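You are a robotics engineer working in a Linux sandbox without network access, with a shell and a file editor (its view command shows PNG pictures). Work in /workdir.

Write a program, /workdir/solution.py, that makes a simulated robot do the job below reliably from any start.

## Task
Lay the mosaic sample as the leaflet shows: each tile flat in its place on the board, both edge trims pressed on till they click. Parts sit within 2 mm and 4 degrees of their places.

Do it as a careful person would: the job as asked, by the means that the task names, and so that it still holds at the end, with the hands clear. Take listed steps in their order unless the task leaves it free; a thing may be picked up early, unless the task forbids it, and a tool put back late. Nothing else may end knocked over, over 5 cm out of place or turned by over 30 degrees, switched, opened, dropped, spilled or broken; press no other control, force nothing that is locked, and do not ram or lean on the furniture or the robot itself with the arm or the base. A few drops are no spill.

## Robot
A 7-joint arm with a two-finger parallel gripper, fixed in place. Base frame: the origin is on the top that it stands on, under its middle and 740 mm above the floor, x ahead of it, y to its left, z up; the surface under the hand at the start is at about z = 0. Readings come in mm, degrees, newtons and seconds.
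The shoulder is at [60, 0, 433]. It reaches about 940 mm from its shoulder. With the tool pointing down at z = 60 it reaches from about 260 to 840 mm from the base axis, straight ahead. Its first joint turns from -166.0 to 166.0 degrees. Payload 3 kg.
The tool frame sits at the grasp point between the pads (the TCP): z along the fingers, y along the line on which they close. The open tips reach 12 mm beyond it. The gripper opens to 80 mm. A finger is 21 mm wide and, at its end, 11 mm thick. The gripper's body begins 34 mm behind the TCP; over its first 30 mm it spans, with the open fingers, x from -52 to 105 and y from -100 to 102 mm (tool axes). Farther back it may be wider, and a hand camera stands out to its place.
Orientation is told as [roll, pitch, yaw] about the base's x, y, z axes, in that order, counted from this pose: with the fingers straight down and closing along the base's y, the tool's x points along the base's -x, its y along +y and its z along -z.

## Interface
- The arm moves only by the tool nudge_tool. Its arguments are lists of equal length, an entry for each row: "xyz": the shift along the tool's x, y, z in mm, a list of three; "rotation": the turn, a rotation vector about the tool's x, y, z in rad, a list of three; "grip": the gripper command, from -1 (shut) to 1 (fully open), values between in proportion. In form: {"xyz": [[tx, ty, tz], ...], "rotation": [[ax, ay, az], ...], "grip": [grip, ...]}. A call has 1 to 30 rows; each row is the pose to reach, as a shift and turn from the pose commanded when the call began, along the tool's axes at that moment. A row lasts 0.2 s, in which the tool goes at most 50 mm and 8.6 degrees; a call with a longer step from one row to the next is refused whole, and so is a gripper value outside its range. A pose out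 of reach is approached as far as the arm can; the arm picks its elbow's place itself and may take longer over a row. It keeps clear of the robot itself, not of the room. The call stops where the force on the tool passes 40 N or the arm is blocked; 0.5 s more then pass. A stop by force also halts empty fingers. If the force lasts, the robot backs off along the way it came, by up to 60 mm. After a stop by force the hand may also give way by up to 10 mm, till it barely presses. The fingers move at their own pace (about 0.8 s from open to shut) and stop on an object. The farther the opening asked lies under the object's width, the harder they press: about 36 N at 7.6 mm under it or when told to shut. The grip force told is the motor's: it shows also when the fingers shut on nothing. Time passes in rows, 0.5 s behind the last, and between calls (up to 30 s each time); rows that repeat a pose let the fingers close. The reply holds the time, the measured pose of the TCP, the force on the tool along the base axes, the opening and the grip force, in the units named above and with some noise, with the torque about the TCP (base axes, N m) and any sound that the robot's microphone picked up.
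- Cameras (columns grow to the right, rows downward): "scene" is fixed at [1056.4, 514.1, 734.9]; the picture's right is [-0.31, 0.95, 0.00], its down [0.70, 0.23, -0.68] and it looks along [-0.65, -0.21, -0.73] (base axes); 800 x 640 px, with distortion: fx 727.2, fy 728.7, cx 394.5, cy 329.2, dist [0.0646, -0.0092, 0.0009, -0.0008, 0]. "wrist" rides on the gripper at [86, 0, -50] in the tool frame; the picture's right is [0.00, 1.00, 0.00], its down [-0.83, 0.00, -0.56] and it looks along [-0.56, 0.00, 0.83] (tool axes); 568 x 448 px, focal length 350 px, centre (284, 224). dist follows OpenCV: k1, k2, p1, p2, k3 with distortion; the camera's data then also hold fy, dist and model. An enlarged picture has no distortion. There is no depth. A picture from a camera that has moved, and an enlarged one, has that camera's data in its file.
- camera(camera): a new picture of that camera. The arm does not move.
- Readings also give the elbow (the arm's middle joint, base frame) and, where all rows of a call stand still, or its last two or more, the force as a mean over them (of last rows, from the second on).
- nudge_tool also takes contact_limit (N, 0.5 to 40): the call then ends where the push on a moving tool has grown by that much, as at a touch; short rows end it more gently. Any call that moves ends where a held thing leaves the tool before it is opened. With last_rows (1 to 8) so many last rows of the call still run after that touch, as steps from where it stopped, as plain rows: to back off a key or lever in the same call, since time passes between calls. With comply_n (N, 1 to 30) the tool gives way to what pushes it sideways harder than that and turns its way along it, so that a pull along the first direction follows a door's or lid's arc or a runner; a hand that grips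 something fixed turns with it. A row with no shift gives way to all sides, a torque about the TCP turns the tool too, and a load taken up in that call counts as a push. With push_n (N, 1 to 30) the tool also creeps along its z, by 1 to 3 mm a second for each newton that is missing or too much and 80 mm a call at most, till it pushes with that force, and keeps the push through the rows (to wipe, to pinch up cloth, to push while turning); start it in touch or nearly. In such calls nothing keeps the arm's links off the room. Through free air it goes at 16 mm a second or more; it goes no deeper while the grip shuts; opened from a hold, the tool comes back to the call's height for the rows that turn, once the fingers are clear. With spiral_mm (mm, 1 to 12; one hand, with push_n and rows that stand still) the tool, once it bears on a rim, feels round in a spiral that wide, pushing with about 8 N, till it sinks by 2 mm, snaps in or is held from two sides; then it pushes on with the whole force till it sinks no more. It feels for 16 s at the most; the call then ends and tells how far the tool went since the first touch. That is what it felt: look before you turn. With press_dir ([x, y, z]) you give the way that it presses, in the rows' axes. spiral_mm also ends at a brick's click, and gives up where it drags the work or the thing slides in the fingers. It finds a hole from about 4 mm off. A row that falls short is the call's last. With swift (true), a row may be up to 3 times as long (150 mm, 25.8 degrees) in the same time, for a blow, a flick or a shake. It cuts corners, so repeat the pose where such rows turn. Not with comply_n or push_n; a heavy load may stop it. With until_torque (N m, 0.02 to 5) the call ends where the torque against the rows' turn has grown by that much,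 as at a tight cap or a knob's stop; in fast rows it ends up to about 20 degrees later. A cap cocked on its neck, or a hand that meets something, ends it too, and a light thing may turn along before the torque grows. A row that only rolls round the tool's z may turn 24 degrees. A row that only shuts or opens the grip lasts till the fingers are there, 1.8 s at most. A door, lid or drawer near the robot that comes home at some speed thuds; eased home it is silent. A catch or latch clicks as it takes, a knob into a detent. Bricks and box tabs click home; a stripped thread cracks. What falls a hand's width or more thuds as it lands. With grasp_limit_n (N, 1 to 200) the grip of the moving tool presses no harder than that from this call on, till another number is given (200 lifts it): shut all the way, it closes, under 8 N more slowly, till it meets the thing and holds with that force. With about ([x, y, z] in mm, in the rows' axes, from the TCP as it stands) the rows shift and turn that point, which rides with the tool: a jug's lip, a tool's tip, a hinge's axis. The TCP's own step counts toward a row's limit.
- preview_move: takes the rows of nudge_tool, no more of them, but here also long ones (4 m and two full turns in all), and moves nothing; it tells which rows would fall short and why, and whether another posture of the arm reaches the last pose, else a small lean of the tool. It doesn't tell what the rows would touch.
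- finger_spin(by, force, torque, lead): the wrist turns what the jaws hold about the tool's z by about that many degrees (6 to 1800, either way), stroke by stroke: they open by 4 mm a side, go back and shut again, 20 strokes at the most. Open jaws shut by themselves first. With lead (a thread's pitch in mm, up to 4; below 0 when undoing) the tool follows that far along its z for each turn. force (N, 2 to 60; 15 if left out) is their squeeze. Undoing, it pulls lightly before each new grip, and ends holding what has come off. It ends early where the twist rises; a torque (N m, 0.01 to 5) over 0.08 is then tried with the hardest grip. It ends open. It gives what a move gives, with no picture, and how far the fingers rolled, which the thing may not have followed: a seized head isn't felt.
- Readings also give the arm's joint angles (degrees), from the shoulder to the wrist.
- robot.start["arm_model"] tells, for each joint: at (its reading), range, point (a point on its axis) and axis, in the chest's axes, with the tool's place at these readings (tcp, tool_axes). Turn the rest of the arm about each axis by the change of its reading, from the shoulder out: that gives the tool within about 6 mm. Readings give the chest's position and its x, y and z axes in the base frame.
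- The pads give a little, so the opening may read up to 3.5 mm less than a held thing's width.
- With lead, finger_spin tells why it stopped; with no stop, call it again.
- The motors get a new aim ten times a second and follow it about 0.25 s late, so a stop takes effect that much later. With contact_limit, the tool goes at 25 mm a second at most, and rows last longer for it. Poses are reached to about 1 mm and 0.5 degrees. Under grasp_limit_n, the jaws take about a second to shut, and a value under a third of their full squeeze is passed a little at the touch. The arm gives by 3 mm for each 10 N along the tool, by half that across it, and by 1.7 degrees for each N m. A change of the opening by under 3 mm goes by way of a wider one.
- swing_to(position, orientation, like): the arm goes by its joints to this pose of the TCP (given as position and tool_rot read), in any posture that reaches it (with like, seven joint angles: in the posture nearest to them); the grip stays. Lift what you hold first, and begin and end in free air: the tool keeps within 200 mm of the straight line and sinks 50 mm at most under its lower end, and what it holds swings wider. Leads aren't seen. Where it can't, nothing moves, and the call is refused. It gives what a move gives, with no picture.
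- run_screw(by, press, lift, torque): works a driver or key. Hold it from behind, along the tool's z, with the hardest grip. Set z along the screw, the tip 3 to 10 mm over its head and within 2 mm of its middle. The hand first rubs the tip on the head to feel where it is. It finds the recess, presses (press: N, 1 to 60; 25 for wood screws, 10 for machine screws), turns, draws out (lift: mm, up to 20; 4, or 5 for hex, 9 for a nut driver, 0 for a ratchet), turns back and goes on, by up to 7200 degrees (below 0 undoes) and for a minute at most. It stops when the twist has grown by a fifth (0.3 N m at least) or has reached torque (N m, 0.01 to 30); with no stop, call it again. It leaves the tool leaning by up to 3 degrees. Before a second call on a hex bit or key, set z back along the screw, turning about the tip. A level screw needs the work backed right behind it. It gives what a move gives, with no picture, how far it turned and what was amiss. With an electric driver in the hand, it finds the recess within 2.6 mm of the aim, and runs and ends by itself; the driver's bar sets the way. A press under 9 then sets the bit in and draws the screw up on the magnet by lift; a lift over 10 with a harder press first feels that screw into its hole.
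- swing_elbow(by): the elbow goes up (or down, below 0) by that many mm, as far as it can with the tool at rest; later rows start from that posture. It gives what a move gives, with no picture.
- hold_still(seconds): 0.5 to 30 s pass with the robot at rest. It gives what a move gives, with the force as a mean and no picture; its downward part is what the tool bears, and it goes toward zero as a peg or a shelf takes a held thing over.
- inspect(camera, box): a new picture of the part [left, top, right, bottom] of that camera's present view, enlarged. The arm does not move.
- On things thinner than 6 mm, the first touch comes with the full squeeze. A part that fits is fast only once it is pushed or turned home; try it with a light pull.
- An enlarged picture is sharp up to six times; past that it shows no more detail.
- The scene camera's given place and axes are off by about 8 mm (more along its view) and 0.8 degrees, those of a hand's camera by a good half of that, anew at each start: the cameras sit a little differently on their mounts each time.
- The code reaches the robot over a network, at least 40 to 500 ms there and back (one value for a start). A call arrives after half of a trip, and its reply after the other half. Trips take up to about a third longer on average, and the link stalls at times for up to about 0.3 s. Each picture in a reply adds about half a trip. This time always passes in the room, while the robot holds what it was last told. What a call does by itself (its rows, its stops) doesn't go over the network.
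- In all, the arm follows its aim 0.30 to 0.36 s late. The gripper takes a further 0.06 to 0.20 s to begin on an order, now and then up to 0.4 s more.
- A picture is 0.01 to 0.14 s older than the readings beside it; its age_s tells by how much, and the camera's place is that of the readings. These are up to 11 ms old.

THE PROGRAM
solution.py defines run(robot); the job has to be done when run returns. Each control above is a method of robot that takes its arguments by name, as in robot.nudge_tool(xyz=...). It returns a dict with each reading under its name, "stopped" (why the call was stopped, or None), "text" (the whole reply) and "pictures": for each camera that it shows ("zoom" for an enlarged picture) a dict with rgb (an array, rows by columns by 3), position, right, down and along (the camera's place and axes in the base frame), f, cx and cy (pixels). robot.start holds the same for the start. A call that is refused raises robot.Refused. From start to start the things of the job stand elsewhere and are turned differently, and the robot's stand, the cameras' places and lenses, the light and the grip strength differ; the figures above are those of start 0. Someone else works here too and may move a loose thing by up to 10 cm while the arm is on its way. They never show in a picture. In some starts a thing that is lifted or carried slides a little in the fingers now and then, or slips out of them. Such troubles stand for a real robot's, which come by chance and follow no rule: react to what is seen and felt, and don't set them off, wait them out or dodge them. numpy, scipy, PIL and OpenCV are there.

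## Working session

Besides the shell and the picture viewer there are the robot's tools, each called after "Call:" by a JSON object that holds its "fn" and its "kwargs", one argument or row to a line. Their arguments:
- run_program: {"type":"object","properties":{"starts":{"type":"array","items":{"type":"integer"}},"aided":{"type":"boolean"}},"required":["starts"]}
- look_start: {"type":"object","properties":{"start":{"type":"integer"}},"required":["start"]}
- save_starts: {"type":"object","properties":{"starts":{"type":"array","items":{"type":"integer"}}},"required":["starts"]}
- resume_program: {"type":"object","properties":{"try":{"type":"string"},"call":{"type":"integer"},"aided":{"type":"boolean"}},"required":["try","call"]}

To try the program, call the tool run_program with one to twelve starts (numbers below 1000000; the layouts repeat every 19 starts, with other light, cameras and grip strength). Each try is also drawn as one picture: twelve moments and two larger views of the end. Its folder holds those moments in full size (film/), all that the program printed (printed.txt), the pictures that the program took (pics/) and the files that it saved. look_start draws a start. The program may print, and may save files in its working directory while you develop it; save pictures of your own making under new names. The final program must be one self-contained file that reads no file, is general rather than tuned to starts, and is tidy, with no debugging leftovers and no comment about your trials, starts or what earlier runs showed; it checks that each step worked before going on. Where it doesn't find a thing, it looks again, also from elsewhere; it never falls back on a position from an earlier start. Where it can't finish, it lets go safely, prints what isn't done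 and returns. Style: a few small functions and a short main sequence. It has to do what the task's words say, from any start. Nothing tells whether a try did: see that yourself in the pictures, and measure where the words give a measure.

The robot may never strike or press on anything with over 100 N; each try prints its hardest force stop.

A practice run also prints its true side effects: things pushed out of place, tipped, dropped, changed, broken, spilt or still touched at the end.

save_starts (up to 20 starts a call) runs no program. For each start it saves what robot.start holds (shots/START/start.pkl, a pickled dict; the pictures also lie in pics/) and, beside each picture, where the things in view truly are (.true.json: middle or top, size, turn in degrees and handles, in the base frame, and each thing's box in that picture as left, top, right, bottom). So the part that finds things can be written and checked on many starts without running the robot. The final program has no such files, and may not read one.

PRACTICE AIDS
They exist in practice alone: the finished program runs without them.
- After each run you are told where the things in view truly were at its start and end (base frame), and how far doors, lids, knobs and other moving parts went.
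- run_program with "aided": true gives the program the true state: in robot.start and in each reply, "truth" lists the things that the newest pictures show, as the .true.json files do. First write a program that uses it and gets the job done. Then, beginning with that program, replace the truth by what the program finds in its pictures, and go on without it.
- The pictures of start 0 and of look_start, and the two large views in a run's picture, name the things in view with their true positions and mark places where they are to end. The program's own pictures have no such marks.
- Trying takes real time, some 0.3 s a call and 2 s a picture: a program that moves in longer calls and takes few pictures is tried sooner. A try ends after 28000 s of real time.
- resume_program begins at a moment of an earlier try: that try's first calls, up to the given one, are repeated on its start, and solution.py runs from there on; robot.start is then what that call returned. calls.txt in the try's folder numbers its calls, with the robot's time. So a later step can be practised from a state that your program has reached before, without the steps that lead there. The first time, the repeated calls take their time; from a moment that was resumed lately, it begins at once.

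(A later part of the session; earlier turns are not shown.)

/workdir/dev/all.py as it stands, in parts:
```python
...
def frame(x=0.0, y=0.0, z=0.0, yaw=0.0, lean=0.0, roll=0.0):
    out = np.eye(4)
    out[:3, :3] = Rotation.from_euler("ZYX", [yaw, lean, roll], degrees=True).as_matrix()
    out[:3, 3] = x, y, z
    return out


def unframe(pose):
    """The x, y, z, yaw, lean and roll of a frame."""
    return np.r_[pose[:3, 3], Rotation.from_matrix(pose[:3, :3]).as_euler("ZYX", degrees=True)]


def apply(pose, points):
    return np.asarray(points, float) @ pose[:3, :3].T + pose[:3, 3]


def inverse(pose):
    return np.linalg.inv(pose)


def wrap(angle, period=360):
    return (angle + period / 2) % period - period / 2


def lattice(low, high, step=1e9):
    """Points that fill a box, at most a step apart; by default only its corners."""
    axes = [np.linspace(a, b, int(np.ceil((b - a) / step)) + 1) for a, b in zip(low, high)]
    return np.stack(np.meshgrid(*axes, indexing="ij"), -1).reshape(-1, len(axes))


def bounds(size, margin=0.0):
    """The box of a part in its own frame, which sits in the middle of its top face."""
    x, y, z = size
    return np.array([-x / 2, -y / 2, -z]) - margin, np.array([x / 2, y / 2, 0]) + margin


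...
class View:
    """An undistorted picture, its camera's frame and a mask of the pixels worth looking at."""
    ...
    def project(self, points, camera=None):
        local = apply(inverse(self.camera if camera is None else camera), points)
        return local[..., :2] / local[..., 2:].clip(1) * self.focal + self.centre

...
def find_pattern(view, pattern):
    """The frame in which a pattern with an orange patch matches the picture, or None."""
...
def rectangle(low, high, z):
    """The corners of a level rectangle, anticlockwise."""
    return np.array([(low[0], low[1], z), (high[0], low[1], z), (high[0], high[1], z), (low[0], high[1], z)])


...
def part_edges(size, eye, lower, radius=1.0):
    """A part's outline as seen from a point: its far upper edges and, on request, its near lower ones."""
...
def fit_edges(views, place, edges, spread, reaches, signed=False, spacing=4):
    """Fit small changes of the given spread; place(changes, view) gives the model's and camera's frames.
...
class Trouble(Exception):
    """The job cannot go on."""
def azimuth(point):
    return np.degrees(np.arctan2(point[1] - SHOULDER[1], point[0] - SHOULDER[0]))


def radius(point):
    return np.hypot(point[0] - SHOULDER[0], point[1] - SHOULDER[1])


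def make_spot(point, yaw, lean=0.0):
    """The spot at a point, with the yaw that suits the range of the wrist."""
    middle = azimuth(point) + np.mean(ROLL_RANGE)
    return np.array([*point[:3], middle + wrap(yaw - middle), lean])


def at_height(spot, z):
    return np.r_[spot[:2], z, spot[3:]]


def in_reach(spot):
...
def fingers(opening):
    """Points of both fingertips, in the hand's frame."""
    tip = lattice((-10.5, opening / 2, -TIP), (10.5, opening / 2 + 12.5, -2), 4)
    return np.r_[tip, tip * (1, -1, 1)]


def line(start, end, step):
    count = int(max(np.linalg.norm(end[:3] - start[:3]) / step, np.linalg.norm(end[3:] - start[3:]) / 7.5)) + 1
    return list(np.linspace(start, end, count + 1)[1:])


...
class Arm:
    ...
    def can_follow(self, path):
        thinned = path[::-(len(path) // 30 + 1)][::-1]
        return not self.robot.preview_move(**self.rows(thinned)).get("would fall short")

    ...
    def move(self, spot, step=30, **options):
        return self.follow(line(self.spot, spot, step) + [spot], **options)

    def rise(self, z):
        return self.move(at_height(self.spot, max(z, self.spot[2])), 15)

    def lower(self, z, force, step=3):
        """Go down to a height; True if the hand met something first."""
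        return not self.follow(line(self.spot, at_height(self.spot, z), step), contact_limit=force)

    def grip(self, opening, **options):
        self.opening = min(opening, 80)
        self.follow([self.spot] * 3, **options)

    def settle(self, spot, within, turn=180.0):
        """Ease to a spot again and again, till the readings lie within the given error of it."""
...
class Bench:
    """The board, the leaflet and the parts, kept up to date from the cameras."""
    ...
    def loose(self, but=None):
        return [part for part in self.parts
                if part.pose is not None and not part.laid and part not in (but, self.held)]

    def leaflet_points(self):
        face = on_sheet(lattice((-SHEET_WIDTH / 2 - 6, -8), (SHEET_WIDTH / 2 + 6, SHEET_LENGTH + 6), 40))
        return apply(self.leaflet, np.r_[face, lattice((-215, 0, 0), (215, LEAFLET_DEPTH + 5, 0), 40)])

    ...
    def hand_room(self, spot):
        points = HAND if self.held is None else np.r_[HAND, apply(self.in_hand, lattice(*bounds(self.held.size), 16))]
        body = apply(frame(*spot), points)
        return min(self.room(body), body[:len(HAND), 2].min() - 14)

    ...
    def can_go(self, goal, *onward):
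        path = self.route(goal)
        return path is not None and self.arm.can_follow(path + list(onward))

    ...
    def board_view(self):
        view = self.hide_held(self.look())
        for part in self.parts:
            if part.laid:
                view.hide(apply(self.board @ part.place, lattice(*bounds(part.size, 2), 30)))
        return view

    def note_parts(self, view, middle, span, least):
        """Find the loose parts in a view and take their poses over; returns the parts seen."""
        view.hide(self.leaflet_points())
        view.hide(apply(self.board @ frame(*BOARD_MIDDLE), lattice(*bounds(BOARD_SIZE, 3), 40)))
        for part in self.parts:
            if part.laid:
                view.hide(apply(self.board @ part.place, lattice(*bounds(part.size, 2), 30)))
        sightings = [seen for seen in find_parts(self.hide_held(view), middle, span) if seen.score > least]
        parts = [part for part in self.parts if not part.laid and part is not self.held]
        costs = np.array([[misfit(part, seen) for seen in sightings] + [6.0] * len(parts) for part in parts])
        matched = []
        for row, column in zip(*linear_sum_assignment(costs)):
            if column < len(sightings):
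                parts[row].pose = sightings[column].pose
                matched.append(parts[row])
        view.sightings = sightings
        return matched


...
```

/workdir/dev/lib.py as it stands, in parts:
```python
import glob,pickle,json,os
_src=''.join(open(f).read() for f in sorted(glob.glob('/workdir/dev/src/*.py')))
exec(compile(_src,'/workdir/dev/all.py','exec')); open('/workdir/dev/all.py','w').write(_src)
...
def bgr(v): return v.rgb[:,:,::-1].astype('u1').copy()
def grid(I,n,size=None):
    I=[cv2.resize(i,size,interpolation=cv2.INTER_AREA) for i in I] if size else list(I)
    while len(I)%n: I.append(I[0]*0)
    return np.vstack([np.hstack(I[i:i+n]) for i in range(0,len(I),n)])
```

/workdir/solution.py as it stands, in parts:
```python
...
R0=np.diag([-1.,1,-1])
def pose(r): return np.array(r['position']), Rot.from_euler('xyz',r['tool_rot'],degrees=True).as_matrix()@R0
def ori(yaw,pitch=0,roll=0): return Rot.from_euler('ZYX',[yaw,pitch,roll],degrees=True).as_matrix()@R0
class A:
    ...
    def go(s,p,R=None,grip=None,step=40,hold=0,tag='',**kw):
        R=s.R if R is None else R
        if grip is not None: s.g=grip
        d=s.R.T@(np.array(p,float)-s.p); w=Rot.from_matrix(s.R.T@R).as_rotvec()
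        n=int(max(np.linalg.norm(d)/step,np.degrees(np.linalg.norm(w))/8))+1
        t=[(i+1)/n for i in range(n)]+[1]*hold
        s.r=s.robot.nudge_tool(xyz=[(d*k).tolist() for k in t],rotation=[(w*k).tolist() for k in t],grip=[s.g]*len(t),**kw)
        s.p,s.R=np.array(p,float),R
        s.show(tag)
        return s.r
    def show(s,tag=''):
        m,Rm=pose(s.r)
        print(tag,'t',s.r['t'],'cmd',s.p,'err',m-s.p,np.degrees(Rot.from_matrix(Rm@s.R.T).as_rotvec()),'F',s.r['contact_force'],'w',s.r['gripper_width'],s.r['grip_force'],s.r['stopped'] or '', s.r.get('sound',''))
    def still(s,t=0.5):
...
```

```bash
cd /workdir/dev; cat > src/85_look.py <<'E'


# ---------------------------------------------------------------- looking round

def look_spots(bench, point, yaws, offsets, lean=0.0):
    """Reachable spots that face a point from the given (distance, height) offsets, with nothing between."""
    for (distance, z), yaw in itertools.product(offsets, yaws):
        spot = make_spot(at_height(point - distance * frame(yaw=yaw)[:3, 0], z), yaw, lean)
        sight_line = np.linspace((frame(*spot) @ bench.mount)[:3, 3], point, 30)
        if in_reach(spot) and bench.hand_room(spot) > 15 and bench.room(sight_line) > 3 and bench.can_go(spot):
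            yield spot


def yaws_near(yaw, step=30):
    return yaw + np.array(sorted(range(-180, 180, step), key=abs))


def lookouts(towards):
    """High spots from which the hand camera covers the table; they also clear the scene camera's view."""
    return [np.r_[SHOULDER[:2] + reach * frame(yaw=towards + turn)[:2, 0], 330, towards + turn + roll, 0]
            for reach, roll in ((480, 0), (600, 180), (620, 0)) for turn in (0, -35, 35, -70, 70)
            if abs(towards + turn) < 150]


def find_fixtures(bench):
    """Find the board and the leaflet roughly. Returns the first view of the scene camera."""
    bench.arm.rise(340)
    first = bench.look("scene")
    views, spots = [first], iter(lookouts(azimuth(bench.arm.spot)))
    while True:
        for view in views:
            if bench.leaflet is None:
                bench.leaflet = find_pattern(view, LEAFLET_PATTERN)
            if bench.board is None:
                bench.board = find_pattern(view, BOARD_PATTERN)
        if bench.board is not None and bench.leaflet is not None:
            return first
        spot = next(spots, None)
        if spot is None:
            raise Trouble("the board or the leaflet is nowhere to be seen")
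        bench.go(spot)
        views = [bench.look("scene"), bench.look()]


def measure_board(bench, mount_spread):
    """Fit the board's frame, and the seat of the hand camera, to views from all sides."""
    middle, views, rough = apply(bench.board, BOARD_MIDDLE), [], []
    rolls = [-90, 0, 90, 180]
    for roll in rolls if bench.arm.spot[3] - azimuth(bench.arm.spot) < 45 else rolls[::-1]:
        yaws = azimuth(middle) + roll + np.array([0, 12, -12])
        for offset in ((50, 200), (0, 85)) if roll % 180 else ((0, 85), (50, 200)):
            spot = next(look_spots(bench, middle, yaws, [offset]), None)
            if spot is not None and bench.go(spot):
                views.append(bench.board_view())
                rough += [find_pattern(views[-1], BOARD_PATTERN)] if offset[1] > 100 else []
    rough = [unframe(inverse(bench.board) @ pose) for pose in rough if pose is not None]
    if len(views) < 4 or not rough:
        return False
    guess = bench.board @ frame(*np.mean(rough, 0))
    spread = np.r_[20, 20, 5, np.repeat([5, 0.6], 3) * mount_spread]
    changes, _, share = fit_edges(
        views, lambda c, view: (guess @ frame(c[0], c[1], 0, c[2]), view.camera @ frame(*c[3:])),
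        board_edges, spread, (12, 8, 4, 2, 1.2, 1.2), signed=True)
    if share > 0.6:
        bench.board = guess @ frame(changes[0], changes[1], 0, changes[2])
        bench.camera_error["wrist"] = bench.camera_error["wrist"] @ frame(*changes[3:])
    return share > 0.6


def fit_level(view, pose, edges, reaches, **options):
    """Slide and turn a frame on the table till its edges fit. Returns it, its errors and the share that fits."""
    changes, errors, share = fit_edges(
        [view], lambda c, view: (pose @ frame(c[0], c[1], 0, c[2]), view.camera), edges,
        np.array([1.0, 1.0, 1.0]) * reaches[0], reaches, **options)
    return pose @ frame(changes[0], changes[1], 0, changes[2]), errors, share


def measure_leaflet(bench):
    yaws = yaws_near(unframe(bench.leaflet)[3] + 90, 20)
    for spot in itertools.islice(look_spots(bench, apply(bench.leaflet, (0, -15, 5)), yaws, [(150, 320), (220, 320)], 10), 4):
        if bench.go(spot):
            view = bench.look()
            rough = find_pattern(view, LEAFLET_PATTERN)
            if rough is not None:
                pose, _, share = fit_level(view, rough, leaflet_edges, (8, 5, 4), spacing=10)
                bench.leaflet = pose if share > 0.3 else rough
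                return True
    return False


def correct_scene_camera(bench, view):
    """Shift the scene camera till it sees the board and the leaflet where the hand camera found them."""
    pairs = [(pattern[0][::10], pose, find_pattern(view, pattern))
             for pattern, pose in ((BOARD_PATTERN, bench.board), (LEAFLET_PATTERN, bench.leaflet))]

    def cost(changes):
        misses = [view.project(apply(pose, points), view.camera @ frame(*changes)) - view.project(apply(seen, points))
                  for points, pose, seen in pairs if seen is not None]
        return np.concatenate([changes / (8, 8, 14, 0.8, 0.8, 0.8)] + [miss.ravel() / 8 for miss in misses])

    bench.camera_error["scene"] = frame(*least_squares(cost, np.zeros(6)).x)
    view.camera = view.camera @ bench.camera_error["scene"]


def survey(bench, wanted):
    """Look from high up, from one place after another, till the wanted parts are found."""
    middle = apply(bench.board, BOARD_MIDDLE)
    for spot in lookouts(azimuth(middle)):
        if all(part.pose is not None for part in wanted):
            break
        if bench.go(spot):
            for camera in ("scene", "wrist"):
                bench.note_parts(bench.look(camera), middle, 540, 0.8)
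    return all(part.pose is not None for part in wanted)


def get_ready(bench):
    scene = find_fixtures(bench)
    if not (measure_board(bench, 1) or measure_board(bench, 1)):
        raise Trouble("the board cannot be made out clearly")
    if not measure_leaflet(bench):
        raise Trouble("the leaflet cannot be made out clearly")
    correct_scene_camera(bench, scene)
    bench.note_parts(scene, apply(bench.board, BOARD_MIDDLE), 540, 0.8)
    survey(bench, bench.parts)
    bench.table = [np.zeros(3), *(part.pose[:3, 3] for part in bench.loose()), *bench.leaflet_points(),
                   *apply(bench.board @ frame(*BOARD_MIDDLE), lattice(*bounds(BOARD_SIZE)))]


def sight(bench, part):
    """Measure a loose part from close by. False, and its pose forgotten, if it is not about there."""
    tried = []
    for _ in range(4):
        before = part.pose[:3, 3]
        yaws = [grasp.spot[3] for grasp in grasps(bench, part, part.pose)] + list(yaws_near(bench.arm.spot[3]))
        yaws = [yaw for yaw in yaws if all(abs(wrap(yaw - old)) > 40 for old in tried)]
        offsets = [(45, 170), (110, 190), (150, 240)] if part.size == TRIM else [(0, 90), (45, 130), (110, 170), (150, 240)]
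        spot = next(look_spots(bench, before, yaws, offsets), None)
        if spot is None or not bench.go(spot):
            break
        view = bench.look()
        if part not in bench.note_parts(view, before, 240, 0.68):
            tried.append(spot[3])
        elif np.linalg.norm(part.pose[:3, 3] - before) < 25:
            pose, _, share = fit_level(view, part.pose, lambda eye: part_edges(part.size, eye, False), (3, 2, 1.2), spacing=3)
            part.pose = pose if share > 0.5 else part.pose
            return True
    part.pose = None
    return False
E
cat > src/90_job.py <<'E'


# ---------------------------------------------------------------- picking up

DEPTH = 4.0          # how far the fingertips reach down a part's sides
RELEASE = 38.8       # the hand's height with the fingertips just above laid tiles
CARRY = 62.0


@dataclass
class Grasp:
    cost: float
    spot: np.ndarray
    width: float
    opening: float


def grasps(bench, part, pose, margin=0.0):
    """The ways to grip a part at a pose, best first. A trim is held off its middle, so that one end shows."""
    found = []
    for quarter in (0, 2) if part.size == TRIM else range(4):
        width = part.size[1 - quarter % 2]
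        hand = pose @ frame(yaw=90 * quarter) @ frame(-14 * (part.size == TRIM), 0, TIP - DEPTH)
        spot = make_spot(hand[:3, 3], unframe(hand)[3])
        further = spot + np.r_[margin * frame(yaw=azimuth(spot))[:3, 0], 0, 0]
        room = bench.hand_room(spot)
        if not (in_reach(spot) and in_reach(further) and room > 7 + margin):
            continue
        for spare in (12, 7):
            gap = bench.gap(apply(hand, fingers(width + spare)), part)
            if gap > 2 + margin / 3:
                cost = (abs(spot[3] - bench.arm.spot[3]) / 180 + (width > part.size[1]) + (12 - spare) / 3
                        + 10 / (gap + 2) + 30 / room)
                found.append(Grasp(cost, spot, width, width + spare))
                break
    return sorted(found, key=lambda grasp: grasp.cost)


def shifts(bench, part):
    """Free straight slides on the table, shortest first, after which a part can be gripped."""
    table = Delaunay(np.array(bench.table)[:, :2])
    body = apply(part.pose, lattice(*bounds(part.size), 8))
    least = min(6, bench.gap(body, part) - 1)
    for distance, turn in itertools.product((30, 50, 75, 100, 135), yaws_near(azimuth(body[0]) + 180, 15)):
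        shift = distance * frame(yaw=turn)[:3, 0]
        pose = frame(*shift) @ part.pose
        if table.find_simplex(pose[:2, 3]) >= 0 and radius(pose[:3, 3]) > 230 and grasps(bench, part, pose, 15):
            swept = np.concatenate([body + k * shift for k in np.linspace(0, 1, distance // 8)])
            if bench.gap(swept, part) > least and bench.room(swept) > 8:
                yield shift


def pressing_spots(bench, part):
    """Spots in which the shut fingertips bear on a part's top, best first."""
    half = np.array(part.size[:2]) / 2
    options = []
    for lean in (0, -12, 15, 25, 35):
        bearing = np.array([10.5 * np.sign(lean), 0, -TIP])
        inset = np.minimum(half, -2 if lean == 0 else 4)
        for point, roll in itertools.product(lattice(inset - half, half - inset, 12), range(ROLL_RANGE[0], ROLL_RANGE[1] + 1, 15)):
            contact = apply(part.pose, (*point, 0))
            yaw = azimuth(contact) + roll
            cost = abs(lean) / 12 + 2 * np.linalg.norm(point / (half + 5)) + abs(yaw - bench.arm.spot[3]) / 400
            options.append((cost, contact, yaw, lean, bearing))
    for _, contact, yaw, lean, bearing in sorted(options, key=lambda option: option[0]):
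        spot = make_spot(contact - apply(frame(yaw=yaw, lean=lean), bearing), yaw, lean)
        if in_reach(spot) and bench.hand_room(spot) > 4 and bench.gap(apply(frame(*spot), fingers(0)), part) > 2:
            yield spot


def drag(bench, part):
    """Slide a part that cannot be gripped to a better place, under the shut fingertips."""
    arm = bench.arm
    options = [np.r_[shift, 0, 0] for shift in itertools.islice(shifts(bench, part), 12)]
    for start in itertools.islice(pressing_spots(bench, part), 40):
        for shift in options:
            path = line(start, start + shift, 5)
            if all(in_reach(spot) and bench.hand_room(spot) > 4 for spot in path[::3] + path[-1:]):
                break
        else:
            continue
        above = at_height(start, start[2] + 22)
        if not bench.can_go(above, start, *path):
            continue
        arm.grip(0)
        if bench.go(above) and arm.lower(start[2] - 4, 2) and arm.spot[2] < start[2] + 4:
            arm.move(arm.spot - (0, 0, 2.5, 0, 0))
            arm.move(arm.spot + shift, 5)
            part.pose = frame(*shift[:3]) @ part.pose
        arm.rise(above[2])
        return True
    return False


def pick(bench, part, grasp):
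    arm = bench.arm
    arm.opening = grasp.opening
    taken = bench.go(at_height(grasp.spot, 40)) and not arm.lower(grasp.spot[2], 4)
    if taken:
        arm.settle(grasp.spot, (0.6, 0.8, 0.3))
        arm.grip(0, grasp_limit_n=SQUEEZE)
        taken = abs(arm.width + 0.8 - grasp.width) < 2
    if not taken:
        arm.grip(grasp.opening)
        arm.rise(CARRY)
        return False
    x, _, z, yaw, _, _ = unframe(inverse(arm.hand) @ part.pose)
    bench.held, bench.in_hand = part, frame(x, 0, z, 90 * round(yaw / 90))
    arm.rise(CARRY)
    return True


SQUEEZE = 15


def check_hold(bench):
    """Measure how the held part sits in the fingers. False if it is gone or cannot be made out."""
    part, arm = bench.held, bench.arm
    view = bench.look(box=[0, 0, 568, 448] if part.size == TRIM else [142, 224, 426, 448])
    camera = arm.hand @ bench.mount @ bench.camera_error["wrist"]
    pose = arm.hand @ bench.in_hand
    turn = frame(yaw=unframe(bench.in_hand)[3])
    changes, errors, share = fit_edges(
        [view], lambda c, view: (pose @ inverse(turn) @ frame(*c) @ turn, camera),
        lambda eye: part_edges(part.size, eye, True), np.array([2, 0.5, 0.5, 0.5, 1.5, 0.3]), (3, 1.5, 0.8, 0.8), spacing=2)
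    check_hold.dbg = changes, errors, share
    return arm.width > 5


# ---------------------------------------------------------------- laying

def laying_spots(bench, part):
    """The hand's spots that bring the held part over its place, those that face the board first."""
    options = []
    for turn in range(0, 360, 90 if part.size[0] == part.size[1] else 180):
        hand = bench.board @ part.place @ frame(yaw=turn) @ inverse(bench.in_hand)
        spot = make_spot(at_height(hand[:3, 3], CARRY), unframe(hand)[3])
        if in_reach(spot) and bench.hand_room(at_height(spot, RELEASE)) > 7:
            ahead = apply(inverse(hand), apply(bench.board, BOARD_MIDDLE))[0]
            options.append((abs(spot[3] - bench.arm.spot[3]) / 4 + ahead, spot))
    return [spot for _, spot in sorted(options, key=lambda option: option[0])]


def check_board(bench):
    pose, errors, share = fit_level(bench.board_view(), bench.board, board_edges, (4, 2, 1.2), signed=True)
    check_board.dbg = unframe(inverse(bench.board) @ pose)[[0, 1, 3]], errors, share
    return True


def feel_height(arm, spot, force):
    """Press the shut fingertips down at a spot; returns the height of what they meet."""
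    arm.move(at_height(spot, arm.spot[2]))
    arm.lower(spot[2] - 4 - 0.3 * force, force, 1.5)
    height = arm.hand[2, 3] - TIP
    arm.rise(spot[2] + 8)
    return height


def place(bench, part):
    arm = bench.arm
    spot = next((spot for spot in laying_spots(bench, part) if bench.can_go(spot)), None)
    if spot is None or not bench.go(spot):
        return False
    check_board(bench)
    if not check_hold(bench):
        return False
    arm.settle(spot, (1.5, 1.5, 1.5), 0.25 if part.size == TRIM else 0.5)
    width = arm.width
    if part.size == TRIM:
        arm.lower(42.5, 4)
        arm.settle(at_height(spot, 42.5), (0.4, 0.35, 0.5))
        arm.lower(38.5, 4, 1)
    else:
        arm.lower(RELEASE + 1, 4)
        arm.settle(at_height(spot, RELEASE), (0.35, 0.35, 0.4))
    check_hold(bench)
    arm.grip(width + 7)
    bench.held = None
    arm.rise(48)
    arm.grip(0)
    top = (bench.board @ part.place)[2, 3]
    if part.size == TRIM:
        arm.sounds = ""
        heights = [feel_height(arm, np.r_[apply(bench.board @ part.place, (x, 0, TIP)), spot[3:]], 20) for x in (0, -STUD_X, STUD_X)]
        part.laid = max(heights[1:]) < top + 0.9 and min(heights) > top - 1.5
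    else:
        heights = [feel_height(arm, np.r_[apply(bench.board @ part.place, (0, 0, TIP)), spot[3:]], 4)]
        part.laid = abs(heights[0] - top) < 0.8
    place.dbg = np.array(heights) - top, arm.sounds
    arm.rise(CARRY)
    return part.laid


def lay(bench, part):
    for _ in range(8):
        if not survey(bench, [part]):
            break
        if not sight(bench, part):
            continue
        grasp = next((grasp for grasp in grasps(bench, part, part.pose)
                      if bench.can_go(at_height(grasp.spot, 40), grasp.spot)), None)
        if grasp is None:
            if not drag(bench, part):
                break
        elif pick(bench, part, grasp):
            if check_hold(bench) and place(bench, part):
                return
            bench.held = part.pose = None
            bench.look()
            bench.arm.grip(80)
            bench.arm.rise(130)
            bench.look()
            return


def run(robot):
    bench = Bench(robot)
    try:
        get_ready(bench)
        for part in bench.parts:
            lay(bench, part)
    except (Trouble, robot.Refused) as trouble:
        print("Stopped:", trouble)
    bench.arm.rise(150)
    print("not laid:", [str(part) for part in bench.parts if not part.laid])
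E
cat > overlay.py <<'E'


# ======== development overlay
import pickle, time, traceback, sys, functools
np.set_printoptions(precision=2, suppress=True, linewidth=200)
LOG, STACK, G = [], [], {}
def _fmt(v):
    if isinstance(v, Part): return str(v)
    if isinstance(v, Bench) or isinstance(v, Arm) or isinstance(v, View): return ''
    if isinstance(v, Grasp): return f'G{v.spot.round(1)} o{v.opening}'
    if isinstance(v, np.ndarray): return str(unframe(v).round(2)) if v.shape == (4, 4) else str(v.round(2))
    if isinstance(v, (tuple, list)): return '(' + ' '.join(_fmt(a) for a in v) + ')'
    if isinstance(v, float): return '%.2f' % v
    if callable(v): return ''
    return str(v)
def say(*a):
    G['out'].write('%4d %5.0f %s%s\n' % (G['n'], G['bench'].arm.reply['t'], ' ' * len(STACK), ' '.join(_fmt(x) for x in a))); G['out'].flush()
def _trace(f, show=True):
    @functools.wraps(f)
    def w(*a, **k):
        STACK.append(f.__name__); w.dbg = None; t = time.process_time()
        try: r = f(*a, **k)
        finally: STACK.pop()
        if show is True or (show and show(r)): say(f.__name__, *[x for x in a if not isinstance(x, list)], '->', r, '' if w.dbg is None else w.dbg, '[%.1f]' % (time.process_time() - t) if time.process_time() - t > 1.5 else '')
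        return r
    return w
for _n in TRACE:
    if _n in globals(): globals()[_n] = _trace(globals()[_n])
Bench.go = _trace(Bench.go, lambda r: not r)
Arm.settle = _trace(Arm.settle, lambda r: not r)
Arm.can_follow = _trace(Arm.can_follow, lambda r: not r)
_look = Bench.look
def look(self, camera='wrist', box=None):
    v = _look(self, camera, box)
    LOG.append(dict(n=G['n'], tag='/'.join(STACK), cam=camera, view=v, hand=self.arm.hand, width=self.arm.width, truth=G.get('truth'), board=self.board, leaflet=self.leaflet, mount=self.mount, err=self.camera_error['wrist'],
        held=None if self.held is None else self.parts.index(self.held), in_hand=self.in_hand, part=G.get('part'), parts=[(p.pose, p.laid) for p in self.parts]))
    return v
Bench.look = look
_note = Bench.note_parts
def note(self, view, *a):
    r = _note(self, view, *a)
    if 'sight' not in STACK: say('noted', len(view.sightings), 'missing', [p for p in self.parts if not p.laid and p.pose is None])
    return r
Bench.note_parts = note
_lay = lay
def lay(bench, part):
    G['part'] = bench.parts.index(part); say('=====', G['part'], part, part.pose); return _lay(bench, part)
_init = Bench.__init__
def init(self, robot): _init(self, robot); G['bench'] = self
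Bench.__init__ = init
class Spy:
    def __init__(s, r): s.r = r; s.start = r.start; s.Refused = r.Refused
    def __getattr__(s, name):
        def call(**k):
            r = getattr(s.r, name)(**k); G['n'] += 1
            if name == 'inspect': G['truth'] = r.get('truth')
            if name == 'preview_move' and r.get('would fall short'): say('preview', r['text'][:300].replace('\n', ' | '))
            if name == 'nudge_tool':
                if r.get('heard'): say('heard', r['heard'], '/'.join(STACK), r['position'])
                if r['stopped'] and not ('feel_height' in STACK and 'touch' in r['stopped']): say('STOP', '/'.join(STACK), r['stopped'][:90], r['position'], r['contact_force'], r['gripper_width'])
                G['calls'].append((G['n'], '/'.join(STACK), {a: r[a] for a in ('t', 'position', 'tool_rot', 'contact_force', 'moment', 'gripper_width', 'joint angles')}))
            return r
        return call
_run = run
def run(robot):
    G.update(n=0, out=open('trace.txt', 'w'), calls=[]); t = time.time()
    try: _run(Spy(robot))
    except Exception: print(traceback.format_exc()[-700:]); say(traceback.format_exc())
    for l in LOG:
        v = l.pop('view'); l.update(png=cv2.imencode('.png', v.rgb.astype('u1'))[1], clear=cv2.imencode('.png', v.clear.astype('u1'))[1], f=v.focal, c=v.centre, camera=v.camera,
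            sightings=[(s.size, s.pose, s.tint, s.score) for s in getattr(v, 'sightings', [])])
    pickle.dump((LOG, G['calls']), open('log.pkl', 'wb')); print('calls', G['n'], 'pics', len(LOG), 'real %.0f cpu %.0f' % (time.time() - t, time.process_time()))
E
cat > build.py <<'E'
import glob,sys,re
src=''.join(open(f).read() for f in sorted(glob.glob('/workdir/dev/src/*.py')))
if 'final' in sys.argv:
    src=''.join(l for l in src.splitlines(True) if '.dbg' not in l and 'view.sightings' not in l)
else:
    extra=[a for a in sys.argv[1:] if a.endswith('.py')]
    src+=''.join(open(a).read() for a in extra)
    src+='\nTRACE='+repr(open('/workdir/dev/trace.lst').read().split())+open('/workdir/dev/overlay.py').read()
compile(src,'solution.py','exec'); open('/workdir/solution.py','w').write(src); print(len(src.splitlines()),'lines')
E
echo "find_fixtures measure_board measure_leaflet correct_scene_camera survey sight drag pick check_hold check_board feel_height place" > trace.lst
python3 build.py
```

```text
1140 lines
```

Call:
{"fn": "run_program", "kwargs": {
  "starts": [3],
  "aided": true
}}

```text
start 3: the program ran to its end; ended at 555 s after 551 calls; force stops 0; side effects: none; picture: runs/011_start3/film.png
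truly, at the start (base frame, mm): sample board middle [476.0, 285.0, 11.0], turned 45.0 degrees; large mosaic tile middle [474.0, 528.0, 5.0], turned -2.0 degrees; long mosaic tile middle [389.0, 102.0, 5.0], turned -72.0 degrees; small mosaic tile middle [691.0, 468.0, 5.0], turned 25.0 degrees; long mosaic tile middle [246.0, 86.0, 5.0], turned -175.0 degrees; long mosaic tile middle [555.0, 463.0, 5.0], turned 109.0 degrees; large mosaic tile middle [331.0, 184.0, 5.0], turned 45.0 degrees; long mosaic tile middle [305.0, 14.0, 5.0], turned -172.0 degrees; small mosaic tile middle [196.0, 336.0, 5.0], turned 58.0 degrees; small mosaic tile middle [675.0, 519.0, 5.0], turned 108.0 degrees; long mosaic tile middle [596.0, 246.0, 5.0], turned 180.0 degrees; edge trim middle [381.0, 345.0, 6.0], turned 31.0 degrees; edge trim middle [346.0, 447.0, 6.0], turned 41.0 degrees
truly, at the end (base frame, mm): sample board middle [476.0, 285.0, 11.0], turned 45.0 degrees; large mosaic tile middle [429.0, 257.0, 21.0], turned 45.0 degrees; long mosaic tile middle [456.0, 229.0, 21.0], turned 45.0 degrees; small mosaic tile middle [691.0, 468.0, 5.0], turned 25.0 degrees; long mosaic tile middle [475.0, 266.0, 21.0], turned 135.0 degrees; long mosaic tile middle [555.0, 463.0, 5.0], turned 109.0 degrees; large mosaic tile middle [331.0, 184.0, 5.0], turned 45.0 degrees; long mosaic tile middle [512.0, 340.0, 21.0], turned -45.0 degrees; small mosaic tile middle [539.0, 312.0, 21.0], turned -45.0 degrees; small mosaic tile middle [675.0, 519.0, 5.0], turned 108.0 degrees; long mosaic tile middle [549.0, 340.0, 21.0], turned 135.0 degrees; edge trim middle [381.0, 345.0, 6.0], turned 31.0 degrees; edge trim middle [346.0, 447.0, 6.0], turned 41.0 degrees
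not laid: ['black small tile', 'white large tile', 'grey long tile', 'teal small tile', 'gold edge trim', 'gold edge trim']
calls 551 pics 48 real 629 cpu 41
```

```bash
cd /workdir; cut -c1-210 runs/011_start3/trace.txt | head -120
```

```text
   2     2 find_fixtures  ->   
  26    34 measure_board  1 -> True  [5.2]
  29    42 measure_leaflet  -> True  
  29    42 correct_scene_camera   -> None  
  29    42 noted 12 missing ()
  29    42 survey  -> True  
  29    42 ===== 0 white long tile [389.8  101.43  10.   107.     0.     0.  ]
  29    42 survey  -> True  
  32    51 sight  white long tile -> True  
  40    64 pick  white long tile G[389.  102.2  18.  108.4   0. ] o35 -> True  
  41    64 check_hold  -> True ([-0.61  0.19  0.08  0.11 -0.24 -0.1 ] [0.39 0.2  0.34 0.42 0.37 0.28] 1.00) 
  44    69  check_board  -> True ([0.14 0.08 0.16] [0.05 0.07 0.06] 1.00) 
  45    69  check_hold  -> True ([-0.65  0.23  0.13  0.15 -0.07 -0.1 ] [0.33 0.17 0.29 0.42 0.31 0.28] 1.00) 
  67    94  check_hold  -> True ([-0.7   0.2   0.14 -0.03 -0.14 -0.04] [0.37 0.18 0.32 0.42 0.35 0.27] 1.00) 
  72   102   STOP place/feel_height stopped in row 10: the force on the tool changed by as much as was asked; the commanded po (457.70 230.70 37.90) (-0.30 -0.10 0.40) 0.00
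  73   105  feel_height  [456.8  229.57  38.   225.13   0.  ] 4 -> 25.90  
  74   107 place  white long tile -> True ([-0.1] ) 
  74   107 ===== 1 blue large tile [473.8  528.93  10.    -3.     0.     0.  ]
  74   107 survey  -> True  
  77   110 sight  blue large tile -> True  
  91   130 pick  blue large tile G[473.4 528.4  18.  178.7   0. ] o61 -> True  
  92   130 check_hold  -> True ([ 0.02  0.08 -0.49 -0.21 -0.05  0.1 ] [0.27 0.17 0.24 0.3  0.25 0.22] 1.00) 
  95   134  check_board  -> True ([-0.15  0.04  0.12] [0.06 0.06 0.07] 1.00) 
  96   134  check_hold  -> True ([-0.4   0.22 -0.17 -0.11  0.17  0.12] [0.25 0.16 0.22 0.3  0.23 0.22] 1.00) 
 111   151  check_hold  -> True ([-1.85  0.45  0.32  0.12 -0.85 -0.03] [0.22 0.14 0.2  0.29 0.22 0.22] 1.00) 
 116   160   STOP place/feel_height stopped in row 10: the force on the tool changed by as much as was asked; the commanded po (429.10 257.10 38.10) (-0.10 -0.50 1.40) 0.20
 117   164  feel_height  [429.16 257.08  38.   225.13   0.  ] 4 -> 26.10  
 118   165 place  blue large tile -> True ([0.1] ) 
 118   165 ===== 2 teal long tile [247.3   86.43  10.     0.     0.     0.  ]
 118   165 survey  -> True  
 121   169 sight  teal long tile -> True  
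 131   184 pick  teal long tile G[246.2  86.1  18.  185.3   0. ] o35 -> True  
 132   184 check_hold  -> True ([-0.07  0.   -0.03 -0.07  0.27  0.03] [0.54 0.5  0.46 0.44 0.47 0.28] 1.00) 
 135   187  check_board  -> True ([-0.49  0.09  0.11] [0.05 0.06 0.05] 0.97) 
 136   187  check_hold  -> True ([-1.29  0.22 -0.35 -0.11 -2.95  0.07] [0.37 0.19 0.33 0.43 0.42 0.29] 0.79) 
 151   205  check_hold  -> True ([-1.44  0.27  0.34 -0.1  -5.38  0.03] [0.33 0.17 0.29 0.42 0.36 0.28] 1.00) 
 156   212   STOP place/feel_height stopped in row 10: the force on the tool changed by as much as was asked; the commanded po (474.70 266.40 37.90) (-1.00 -0.30 0.60) 0.00
 157   216  feel_height  [475.1  266.38  38.   135.13   0.  ] 4 -> 25.90  
 158   217 place  teal long tile -> True ([-0.1] ) 
 158   217 ===== 3 black small tile [322.3   18.93  10.    24.     0.     0.  ]
 158   217 survey  -> True  
 166   230   preview would fall short: row 13, 14, 15 (row 13: joint 2, 7 at its end (1 is at the shoulder); short by 1.0 mm and 9.0 degrees; another posture of the arm reaches the last pose)
 166   230  can_follow  -> False  
 170   234   preview would fall short: row 16, 17, 18, 19, 20, 21 (row 16: joint 2, 7 at its end (1 is at the shoulder); short by 1.0 mm and 4.0 degrees; another posture of the arm reaches the last pose)
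 170   234  can_follow  -> False  
 173   238 sight  black small tile -> False  [3.3]
 174   240  go  [455.36 272.2  330.    34.55   0.  ] -> False  
 175   241  go  [539.98  -3.8  330.    -0.45   0.  ] -> False  
 176   242  go  [227.73 449.74 330.    69.55   0.  ] -> False  
 177   243  go  [ 451.   -278.42  330.    -35.45    0.  ] -> False  
 178   246  go  [-60.56 464.61 330.   104.55   0.  ] -> False  
 179   248  go  [554.2  340.25 330.   214.55   0.  ] -> False  
 180   249  go  [659.98  -4.75 330.   179.55   0.  ] -> False  
 181   250  go  [269.66 562.17 330.   249.55   0.  ] -> False  
 182   251  go  [ 548.75 -348.02  330.    144.55    0.  ] -> False  
 183   252  go  [-90.7  580.77 330.   284.55   0.  ] -> False  
 184   253  go  [570.67 351.59 330.    34.55   0.  ] -> False  
 185   254  go  [679.98  -4.9  330.    -0.45   0.  ] -> False  
 186   255  go  [276.65 580.91 330.    69.55   0.  ] -> False  
 187   256  go  [ 565.05 -359.62  330.    -35.45    0.  ] -> False  
 188   257  go  [-95.73 600.12 330.   104.55   0.  ] -> False  
 188   257 survey  -> False  
 188   257 ===== 4 white large tile [ 226.3  -200.07   10.     14.      0.      0.  ]
 188   257 survey  -> True  
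 189   257   preview would fall short: row 1, 2, 3, 4, 5, 6, 7, 8, 9, 10, 11, 12, 13, 14 (row 1: the arm would meet the robot's body; short by 7.0 mm and 6.0 degrees; another posture of the arm reaches the last
 189   257  can_follow  -> False  
 190   257   preview would fall short: row 1, 2, 3, 4 (row 1: the arm would meet the robot's body; short by 25.0 mm and 1.0 degrees; another posture of the arm reaches the last pose)
 190   257  can_follow  -> False  
 191   257   preview would fall short: row 1, 2, 3, 4, 5, 6, 8 (row 1: the arm would meet the robot's body; short by 16.0 mm and 5.0 degrees; another posture of the arm reaches the last pose)
 191   257  can_follow  -> False  
 192   257   preview would fall short: row 1, 2, 3, 4, 5, 6 (row 1: the arm would meet the robot's body; short by 16.0 mm and 5.0 degrees; another posture of the arm reaches the last pose)
 192   257  can_follow  -> False  
 193   257   preview would fall short: row 1, 2, 3, 4, 5, 6, 7, 8, 9, 10, 11 (row 1: the arm would meet the robot's body; short by 9.0 mm and 5.0 degrees; another posture of the arm reaches the last pose)
 193   257  can_follow  -> False  
 194   257   preview would fall short: row 1, 2, 3, 4, 5, 6, 7, 8, 9, 10, 11 (row 1: the arm would meet the robot's body; short by 9.0 mm and 5.0 degrees; another posture of the arm reaches the last pose)
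 194   257  can_follow  -> False  
 195   257   preview would fall short: row 1, 2, 3, 4, 5, 6, 7, 8, 9, 10, 11, 12, 13, 14, 15 (row 1: the arm would meet the robot's body; short by 7.0 mm and 6.0 degrees; another posture of the arm reaches the 
 195   257  can_follow  -> False  
 196   257   preview would fall short: row 1, 2, 3, 4, 5, 6, 7, 8, 9, 10, 11, 12, 13, 14, 15, 16, 17, 18, 19, 20 (row 1: the arm would meet the robot's body; short by 5.0 mm and 6.0 degrees; another posture of 
 196   257  can_follow  -> False  
 197   257   preview would fall short: row 1, 2, 3, 4, 5, 6, 7, 8, 9, 10, 11, 12, 13, 14, 15, 16, 17, 18, 19 (row 1: the arm would meet the robot's body; short by 6.0 mm and 12.0 degrees; another posture of the
 197   257  can_follow  -> False  
 198   257   preview would fall short: row 1, 2, 3, 4, 5, 6, 7, 8, 9, 10, 11, 12, 13, 14, 15, 16, 17, 18, 19, 20, 21, 22, 23, 24, 25 (row 1: the arm would meet the robot's body; short by 4.0 mm and 6.0 degrees;
 198   257  can_follow  -> False  
 199   257   preview would fall short: row 1, 2, 3, 4, 5, 6, 7, 8, 9, 10, 11, 12, 13, 14, 15, 16, 17 (row 1: the arm would meet the robot's body; short by 3.0 mm and 6.0 degrees; another posture of the arm reac
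 199   257  can_follow  -> False  
 200   257   preview would fall short: row 1, 2, 3, 4, 5, 6, 7, 8, 9, 10, 11, 12, 13, 14, 15 (row 1: the arm would meet the robot's body; short by 10.0 mm and 6.0 degrees; another posture of the arm reaches the
 200   257  can_follow  -> False  
 201   257   preview would fall short: row 1, 2, 3, 4, 5 (row 1: the arm would meet the robot's body; short by 23.0 mm and 1.0 degrees; another posture of the arm reaches the last pose)
 201   257  can_follow  -> False  
 202   257   preview would fall short: row 1, 2, 3, 4, 5, 6, 7, 8, 9, 10, 11, 12, 13, 14 (row 1: the arm would meet the robot's body; short by 5.0 mm and 5.0 degrees; another posture of the arm reaches the last
 202   257  can_follow  -> False  
 203   257   preview would fall short: row 22, 24 (row 22: the arm would meet the robot's body; short by 15.0 mm and 0.0 degrees; another posture of the arm reaches the last pose)
 203   257  can_follow  -> False  
 204   257   preview would fall short: row 1, 2, 3, 4, 5, 6, 7, 8, 9, 10, 11, 12, 13, 14, 15, 16 (row 1: the arm would meet the robot's body; short by 10.0 mm and 6.0 degrees; another posture of the arm reaches
 204   257  can_follow  -> False  
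 205   257   preview would fall short: row 1, 2, 3, 4, 5, 6, 7, 8, 9, 10, 11, 12, 13, 14, 15, 16, 17, 18, 19, 20, 21 (row 1: the arm would meet the robot's body; short by 7.0 mm and 6.0 degrees; another posture
 205   257  can_follow  -> False  
 206   257   preview would fall short: row 1, 2, 3, 16, 17 (row 1: the arm would meet the robot's body; short by 3.0 mm and 6.0 degrees; another posture of the arm reaches the last pose)
 206   257  can_follow  -> False  
 207   257   preview would fall short: row 1, 2, 3, 4, 5, 6, 7, 8 (row 1: the arm would meet the robot's body; short by 5.0 mm and 6.0 degrees; another posture of the arm reaches the last pose)
 207   257  can_follow  -> False  
 208   257   preview would fall short: row 1 (row 1: the arm would meet the robot's body; short by 8.0 mm and 12.0 degrees; another posture of the arm reaches the last pose)
 208   257  can_follow  -> False  
 209   257   preview would fall short: row 1, 2, 3, 4, 5, 6, 7, 8, 9, 10, 11, 12, 13, 14, 15, 16, 17 (row 1: joint 4 at its end (1 is at the shoulder); short by 9.0 mm and 1.0 degrees; another posture of the ar
 209   257  can_follow  -> False  
 210   257   preview would fall short: row 1, 2, 3, 4, 5, 6, 7, 8, 9, 10, 11, 12, 13, 14 (row 1: joint 4 at its end (1 is at the shoulder); short by 9.0 mm and 1.0 degrees; another posture of the arm reaches th
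 210   257  can_follow  -> False  
 211   257   preview would fall short: row 1, 2, 3, 4, 5, 6, 7, 8, 9, 10, 11, 12, 13, 14, 15, 16, 17, 18 (row 1: joint 4 at its end (1 is at the shoulder); short by 9.0 mm and 1.0 degrees; another posture of th
 211   257  can_follow  -> False  
 212   257   preview would fall short: row 1, 2, 3, 4, 5, 6, 7, 8, 9, 10, 11, 12, 13, 14, 15, 16, 17, 18, 19, 20, 21, 22, 23 (row 1: joint 4 at its end (1 is at the shoulder); short by 9.0 mm and 1.0 degrees; a
 212   257  can_follow  -> False  
 213   257   preview would fall short: row 1, 2, 3, 4, 5, 6, 7, 8, 9, 10, 11, 12, 13, 14, 15, 17, 18 (row 1: joint 4 at its end (1 is at the shoulder); short by 9.0 mm and 1.0 degrees; another posture of the ar
 213   257  can_follow  -> False  
 214   257   preview would fall short: row 1, 2, 3, 4, 5, 6, 7, 8, 9, 10, 11, 12, 13, 14, 15, 16, 17, 18, 19, 20, 21, 22, 23, 24, 25, 26, 27, 28 (row 1: joint 4 at its end (1 is at the shoulder); short by 9.0 m
 214   257  can_follow  -> False  
 215   257   preview would fall short: row 1, 2, 3, 4, 5, 6, 7, 8, 9, 10, 11, 12, 13, 14, 15, 16 (row 1: joint 4 at its end (1 is at the shoulder); short by 18.0 mm and 1.0 degrees; another posture of the arm r
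 215   257  can_follow  -> False  
 216   257   preview would fall short: row 1, 2, 3, 4, 5, 6, 7, 8, 9, 10, 11, 12, 13, 14, 15, 16, 17, 18, 19 (row 1: joint 4 at its end (1 is at the shoulder); short by 23.0 mm and 1.0 degrees; another posture 
 216   257  can_follow  -> False  
```

```bash
cd /workdir/dev; cat >> lib.py <<'E'
def load(run):
    d=glob.glob(f'/workdir/runs/{int(run):03d}_*')[0]
    L,C=pickle.load(open(d+'/log.pkl','rb'))
    for l in L:
        v=View({'rgb':cv2.imdecode(l['png'],-1),'f':l['f'],'cx':l['c'][0]+.5,'cy':l['c'][1]+.5},l['camera']); v.clear=cv2.imdecode(l['clear'],-1).astype('f4'); l['view']=v
    return L,C
def wire(im,v,pose,size,col,camera=None):
    lo,hi=bounds(size)
    for z in (hi[2],):
        cv2.polylines(im,[(v.project(apply(pose,rectangle(lo,hi,z)),camera)*16).clip(-1e6,1e6).astype(np.int32)],True,col,1,cv2.LINE_AA,4)
def draw(l,mask=True):
    v=l['view']; im=bgr(v)
    if mask: im[v.clear==0]=im[v.clear==0]*.6+(40,0,40)
    for size,pose,tint,score in l['sightings']:
        wire(im,v,pose,size,(0,0,255)); u=v.project(pose[:3,3]); cv2.putText(im,'%.2f'%score,(int(u[0])+8,int(u[1])-8),0,.45,(0,0,255),1)
    cv2.putText(im,f"{l['n']} {l['tag']}",(5,18),0,.55,(255,255,0),2); return im
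E
cat > show.py <<'E'
from lib import *
import sys
L,C=load(sys.argv[1]); sel=[int(a) for a in sys.argv[2:] if a.isdigit()]
if not sel: print([(l['n'],l['tag'].split('/')[-1][:9]) for l in L]); sys.exit()
I=[draw(l,'raw' not in sys.argv) for l in L if l['n'] in sel]
cv2.imwrite('../v/a.png',grid(I,3 if len(I)>4 else 2,(568,448)))
E
cat > tr.sh <<'E'
#!/bin/bash
f=$(ls -d /workdir/runs/$(printf %03d $1)_*)/trace.txt
grep -v -E "can_follow|survey  -> True|STOP place/feel|feel_height" $f | sed -E 's/ +/ /g; s/would fall short: row [0-9, ]+//' | cut -c1-${2:-150}
E
chmod +x tr.sh; python3 show.py 11; python3 - <<'E'
from lib import *
L,C=load(11)
for n,t,r in C:
    if 118<n<176 and (n<124 or n>156): print(n,t,r['position'],r['tool_rot'],r['joint angles'])
E
```

```text
[(2, 'find_fixt'), (5, 'measure_b'), (8, 'measure_b'), (11, 'measure_b'), (14, 'measure_b'), (17, 'measure_b'), (20, 'measure_b'), (23, 'measure_b'), (26, 'measure_b'), (29, 'measure_l'), (32, 'sight'), (41, 'check_hol'), (44, 'check_boa'), (45, 'check_hol'), (67, 'check_hol'), (77, 'sight'), (92, 'check_hol'), (95, 'check_boa'), (96, 'check_hol'), (111, 'check_hol'), (121, 'sight'), (132, 'check_hol'), (135, 'check_boa'), (136, 'check_hol'), (151, 'check_hol'), (161, 'sight'), (165, 'sight'), (169, 'sight'), (173, 'sight'), (300, 'sight'), (323, 'check_hol'), (326, 'check_boa'), (327, 'check_hol'), (340, 'check_hol'), (350, 'sight'), (367, 'check_hol'), (370, 'check_boa'), (371, 'check_hol'), (390, 'check_hol'), (400, 'sight'), (411, 'check_hol'), (414, 'check_boa'), (415, 'check_hol'), (420, 'check_hol'), (431, 'sight'), (434, 'sight'), (438, 'sight'), (442, 'sight')]
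120 sight/go [247.2, 87.1, 87.7] [-0.1, 0.4, 179.7] [-19.1, 26.5, 20.5, 162.2, -130.1, 11.6, -49.7]
123 pick/go [245.5, 87.1, 37.6] [-0.1, 0.4, -174.9] [-19.9, 39.4, 20.2, 156.4, -138.3, 19.0, -49.2]
157 place/feel_height [474.5, 266.5, 45.6] [0.0, -0.3, 135.3] [-3.3, 47.2, 27.2, 125.7, -62.4, 22.0, -58.6]
158 place [473.6, 267.2, 62.2] [0.0, -0.3, 135.3] [-4.7, 44.8, 29.1, 127.5, -60.5, 22.9, -59.9]
160 sight/go [320.1, 22.9, 90.0] [0.2, 0.4, -156.0] [-33.4, 26.4, 17.6, 157.5, -112.3, 8.2, -109.0]
163 sight/go [303.2, -115.7, 91.5] [-0.2, 0.3, 68.3] [-67.7, 26.6, 21.3, 157.6, -107.1, 10.0, -9.5]
164 sight/go [294.8, -132.5, 90.3] [-0.5, -0.1, 49.8] [-74.2, 27.4, 23.2, 157.5, -108.4, 10.8, 5.4]
168 sight/go [296.0, -133.9, 90.8] [-0.2, -0.1, -10.1] [-83.5, 29.3, 31.2, 158.3, -105.4, 15.3, 60.3]
172 sight/go [295.5, -133.2, 90.0] [-0.1, -0.2, -70.2] [-92.2, 32.2, 38.1, 159.0, -105.4, 20.1, 117.9]
174 survey/go [295.6, -133.7, 136.0] [-0.1, -0.2, -70.1] [-95.1, 17.3, 43.7, 166.1, -84.9, 12.0, 102.2]
175 survey/go [295.8, -133.5, 136.0] [-0.1, -0.2, -70.1] [-95.0, 17.3, 43.8, 166.1, -84.9, 12.0, 102.3]
```

```bash
cd /workdir/dev; python3 show.py 11 121 161 165 132 136 151 92 96 111; grep -E "^ *(17[0-9]|29[0-9]|[345][0-9][0-9]) " ../runs/011_start3/trace.txt | grep -v -E "can_follow|preview|feel_h|go " | cut -c1-150 | head -40
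```

```text
 173   238 sight  black small tile -> False  [3.3]
 295   297 survey  -> False  
 295   297 ===== 6 blue small tile [197.8  335.43  10.    56.     0.     0.  ]
 295   297 survey  -> True  
 300   302 sight  blue small tile -> True  [2.1]
 322   337 pick  blue small tile G[195.4 336.2  18.  147.9   0. ] o35 -> True  
 323   337 check_hold  -> True ([-0.68 -0.   -0.18  0.08  0.73 -0.03] [0.51 0.5  0.43 0.44 0.74 0.28] 1.00) 
 326   342  check_board  -> True ([-0.32 -0.22 -0.15] [0.07 0.05 0.06] 0.96) 
 327   342  check_hold  -> True ([-0.72 -0.   -0.16  0.04  0.62 -0.02] [0.51 0.5  0.43 0.44 0.74 0.27] 1.00) 
 340   357  check_hold  -> True ([-3.15 -0.    0.61  0.06 -3.93 -0.02] [0.47 0.5  0.42 0.44 0.85 0.28] 1.00) 
 347   370 place  blue small tile -> True ([0.2] ) 
 347   370 ===== 7 black long tile [304.3   14.43  10.     7.     0.     0.  ]
 347   370 survey  -> True  
 350   374 sight  black long tile -> True  
 366   396 pick  black long tile G[304.8  14.7  18.  -81.2   0. ] o61 -> True  
 367   396 check_hold  -> True ([ 0.63  0.   -0.07  0.01  0.71  0.03] [0.53 0.5  0.43 0.33 0.69 0.23] 1.00) 
 370   402  check_board  -> True ([-0.08 -0.13 -0.26] [0.09 0.06 0.09] 0.88) 
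 371   402  check_hold  -> True ([-1.2  -0.    0.37  0.15 -2.38  0.03] [0.5  0.5  0.42 0.34 0.76 0.23] 0.93) 
 390   424  check_hold  -> True ([-4.16 -0.    1.18  0.14 -6.38  0.03] [0.44 0.5  0.4  0.31 0.86 0.24] 1.00) 
 397   438 place  black long tile -> True ([-0.2] ) 
 397   438 ===== 8 blue long tile [596.8  246.93  10.    -3.     0.     0.  ]
 397   438 survey  -> True  
 400   442 sight  blue long tile -> True  
 410   457 pick  blue long tile G[595.4 246.1  18.   -0.3   0. ] o35 -> True  
 411   457 check_hold  -> True ([ 0.72  0.1  -0.19  0.05  0.11 -0.03] [0.51 0.23 0.43 0.42 0.45 0.27] 0.95) 
 414   460  check_board  -> True ([-0.17  0.01 -0.05] [0.08 0.07 0.08] 1.00) 
 415   460  check_hold  -> True ([ 0.9   0.08 -0.12 -0.01 -0.95  0.01] [0.43 0.21 0.36 0.42 0.39 0.27] 1.00) 
 420   466  check_hold  -> True ([-2.73  0.16  0.54 -0.04 -2.52 -0.05] [0.3  0.16 0.26 0.41 0.31 0.28] 1.00) 
 427   478 place  blue long tile -> True ([0.] ) 
 427   478 ===== 9 teal small tile [265.3   87.93  10.    10.     0.     0.  ]
 427   478 survey  -> True  
 442   500 sight  teal small tile -> False  [1.8]
 457   516 survey  -> False  
 457   516 ===== 10 gold edge trim [379.3  345.93  11.    31.46   0.     0.  ]
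 457   516 survey  -> True  
 492   516 sight  gold edge trim -> False  [2.0]
 507   536 survey  -> False  
 507   536 ===== 11 gold edge trim [335.8  438.93  11.    40.26   0.     0.  ]
 507   536 survey  -> True  
 535   536 sight  gold edge trim -> False  [1.6]
```

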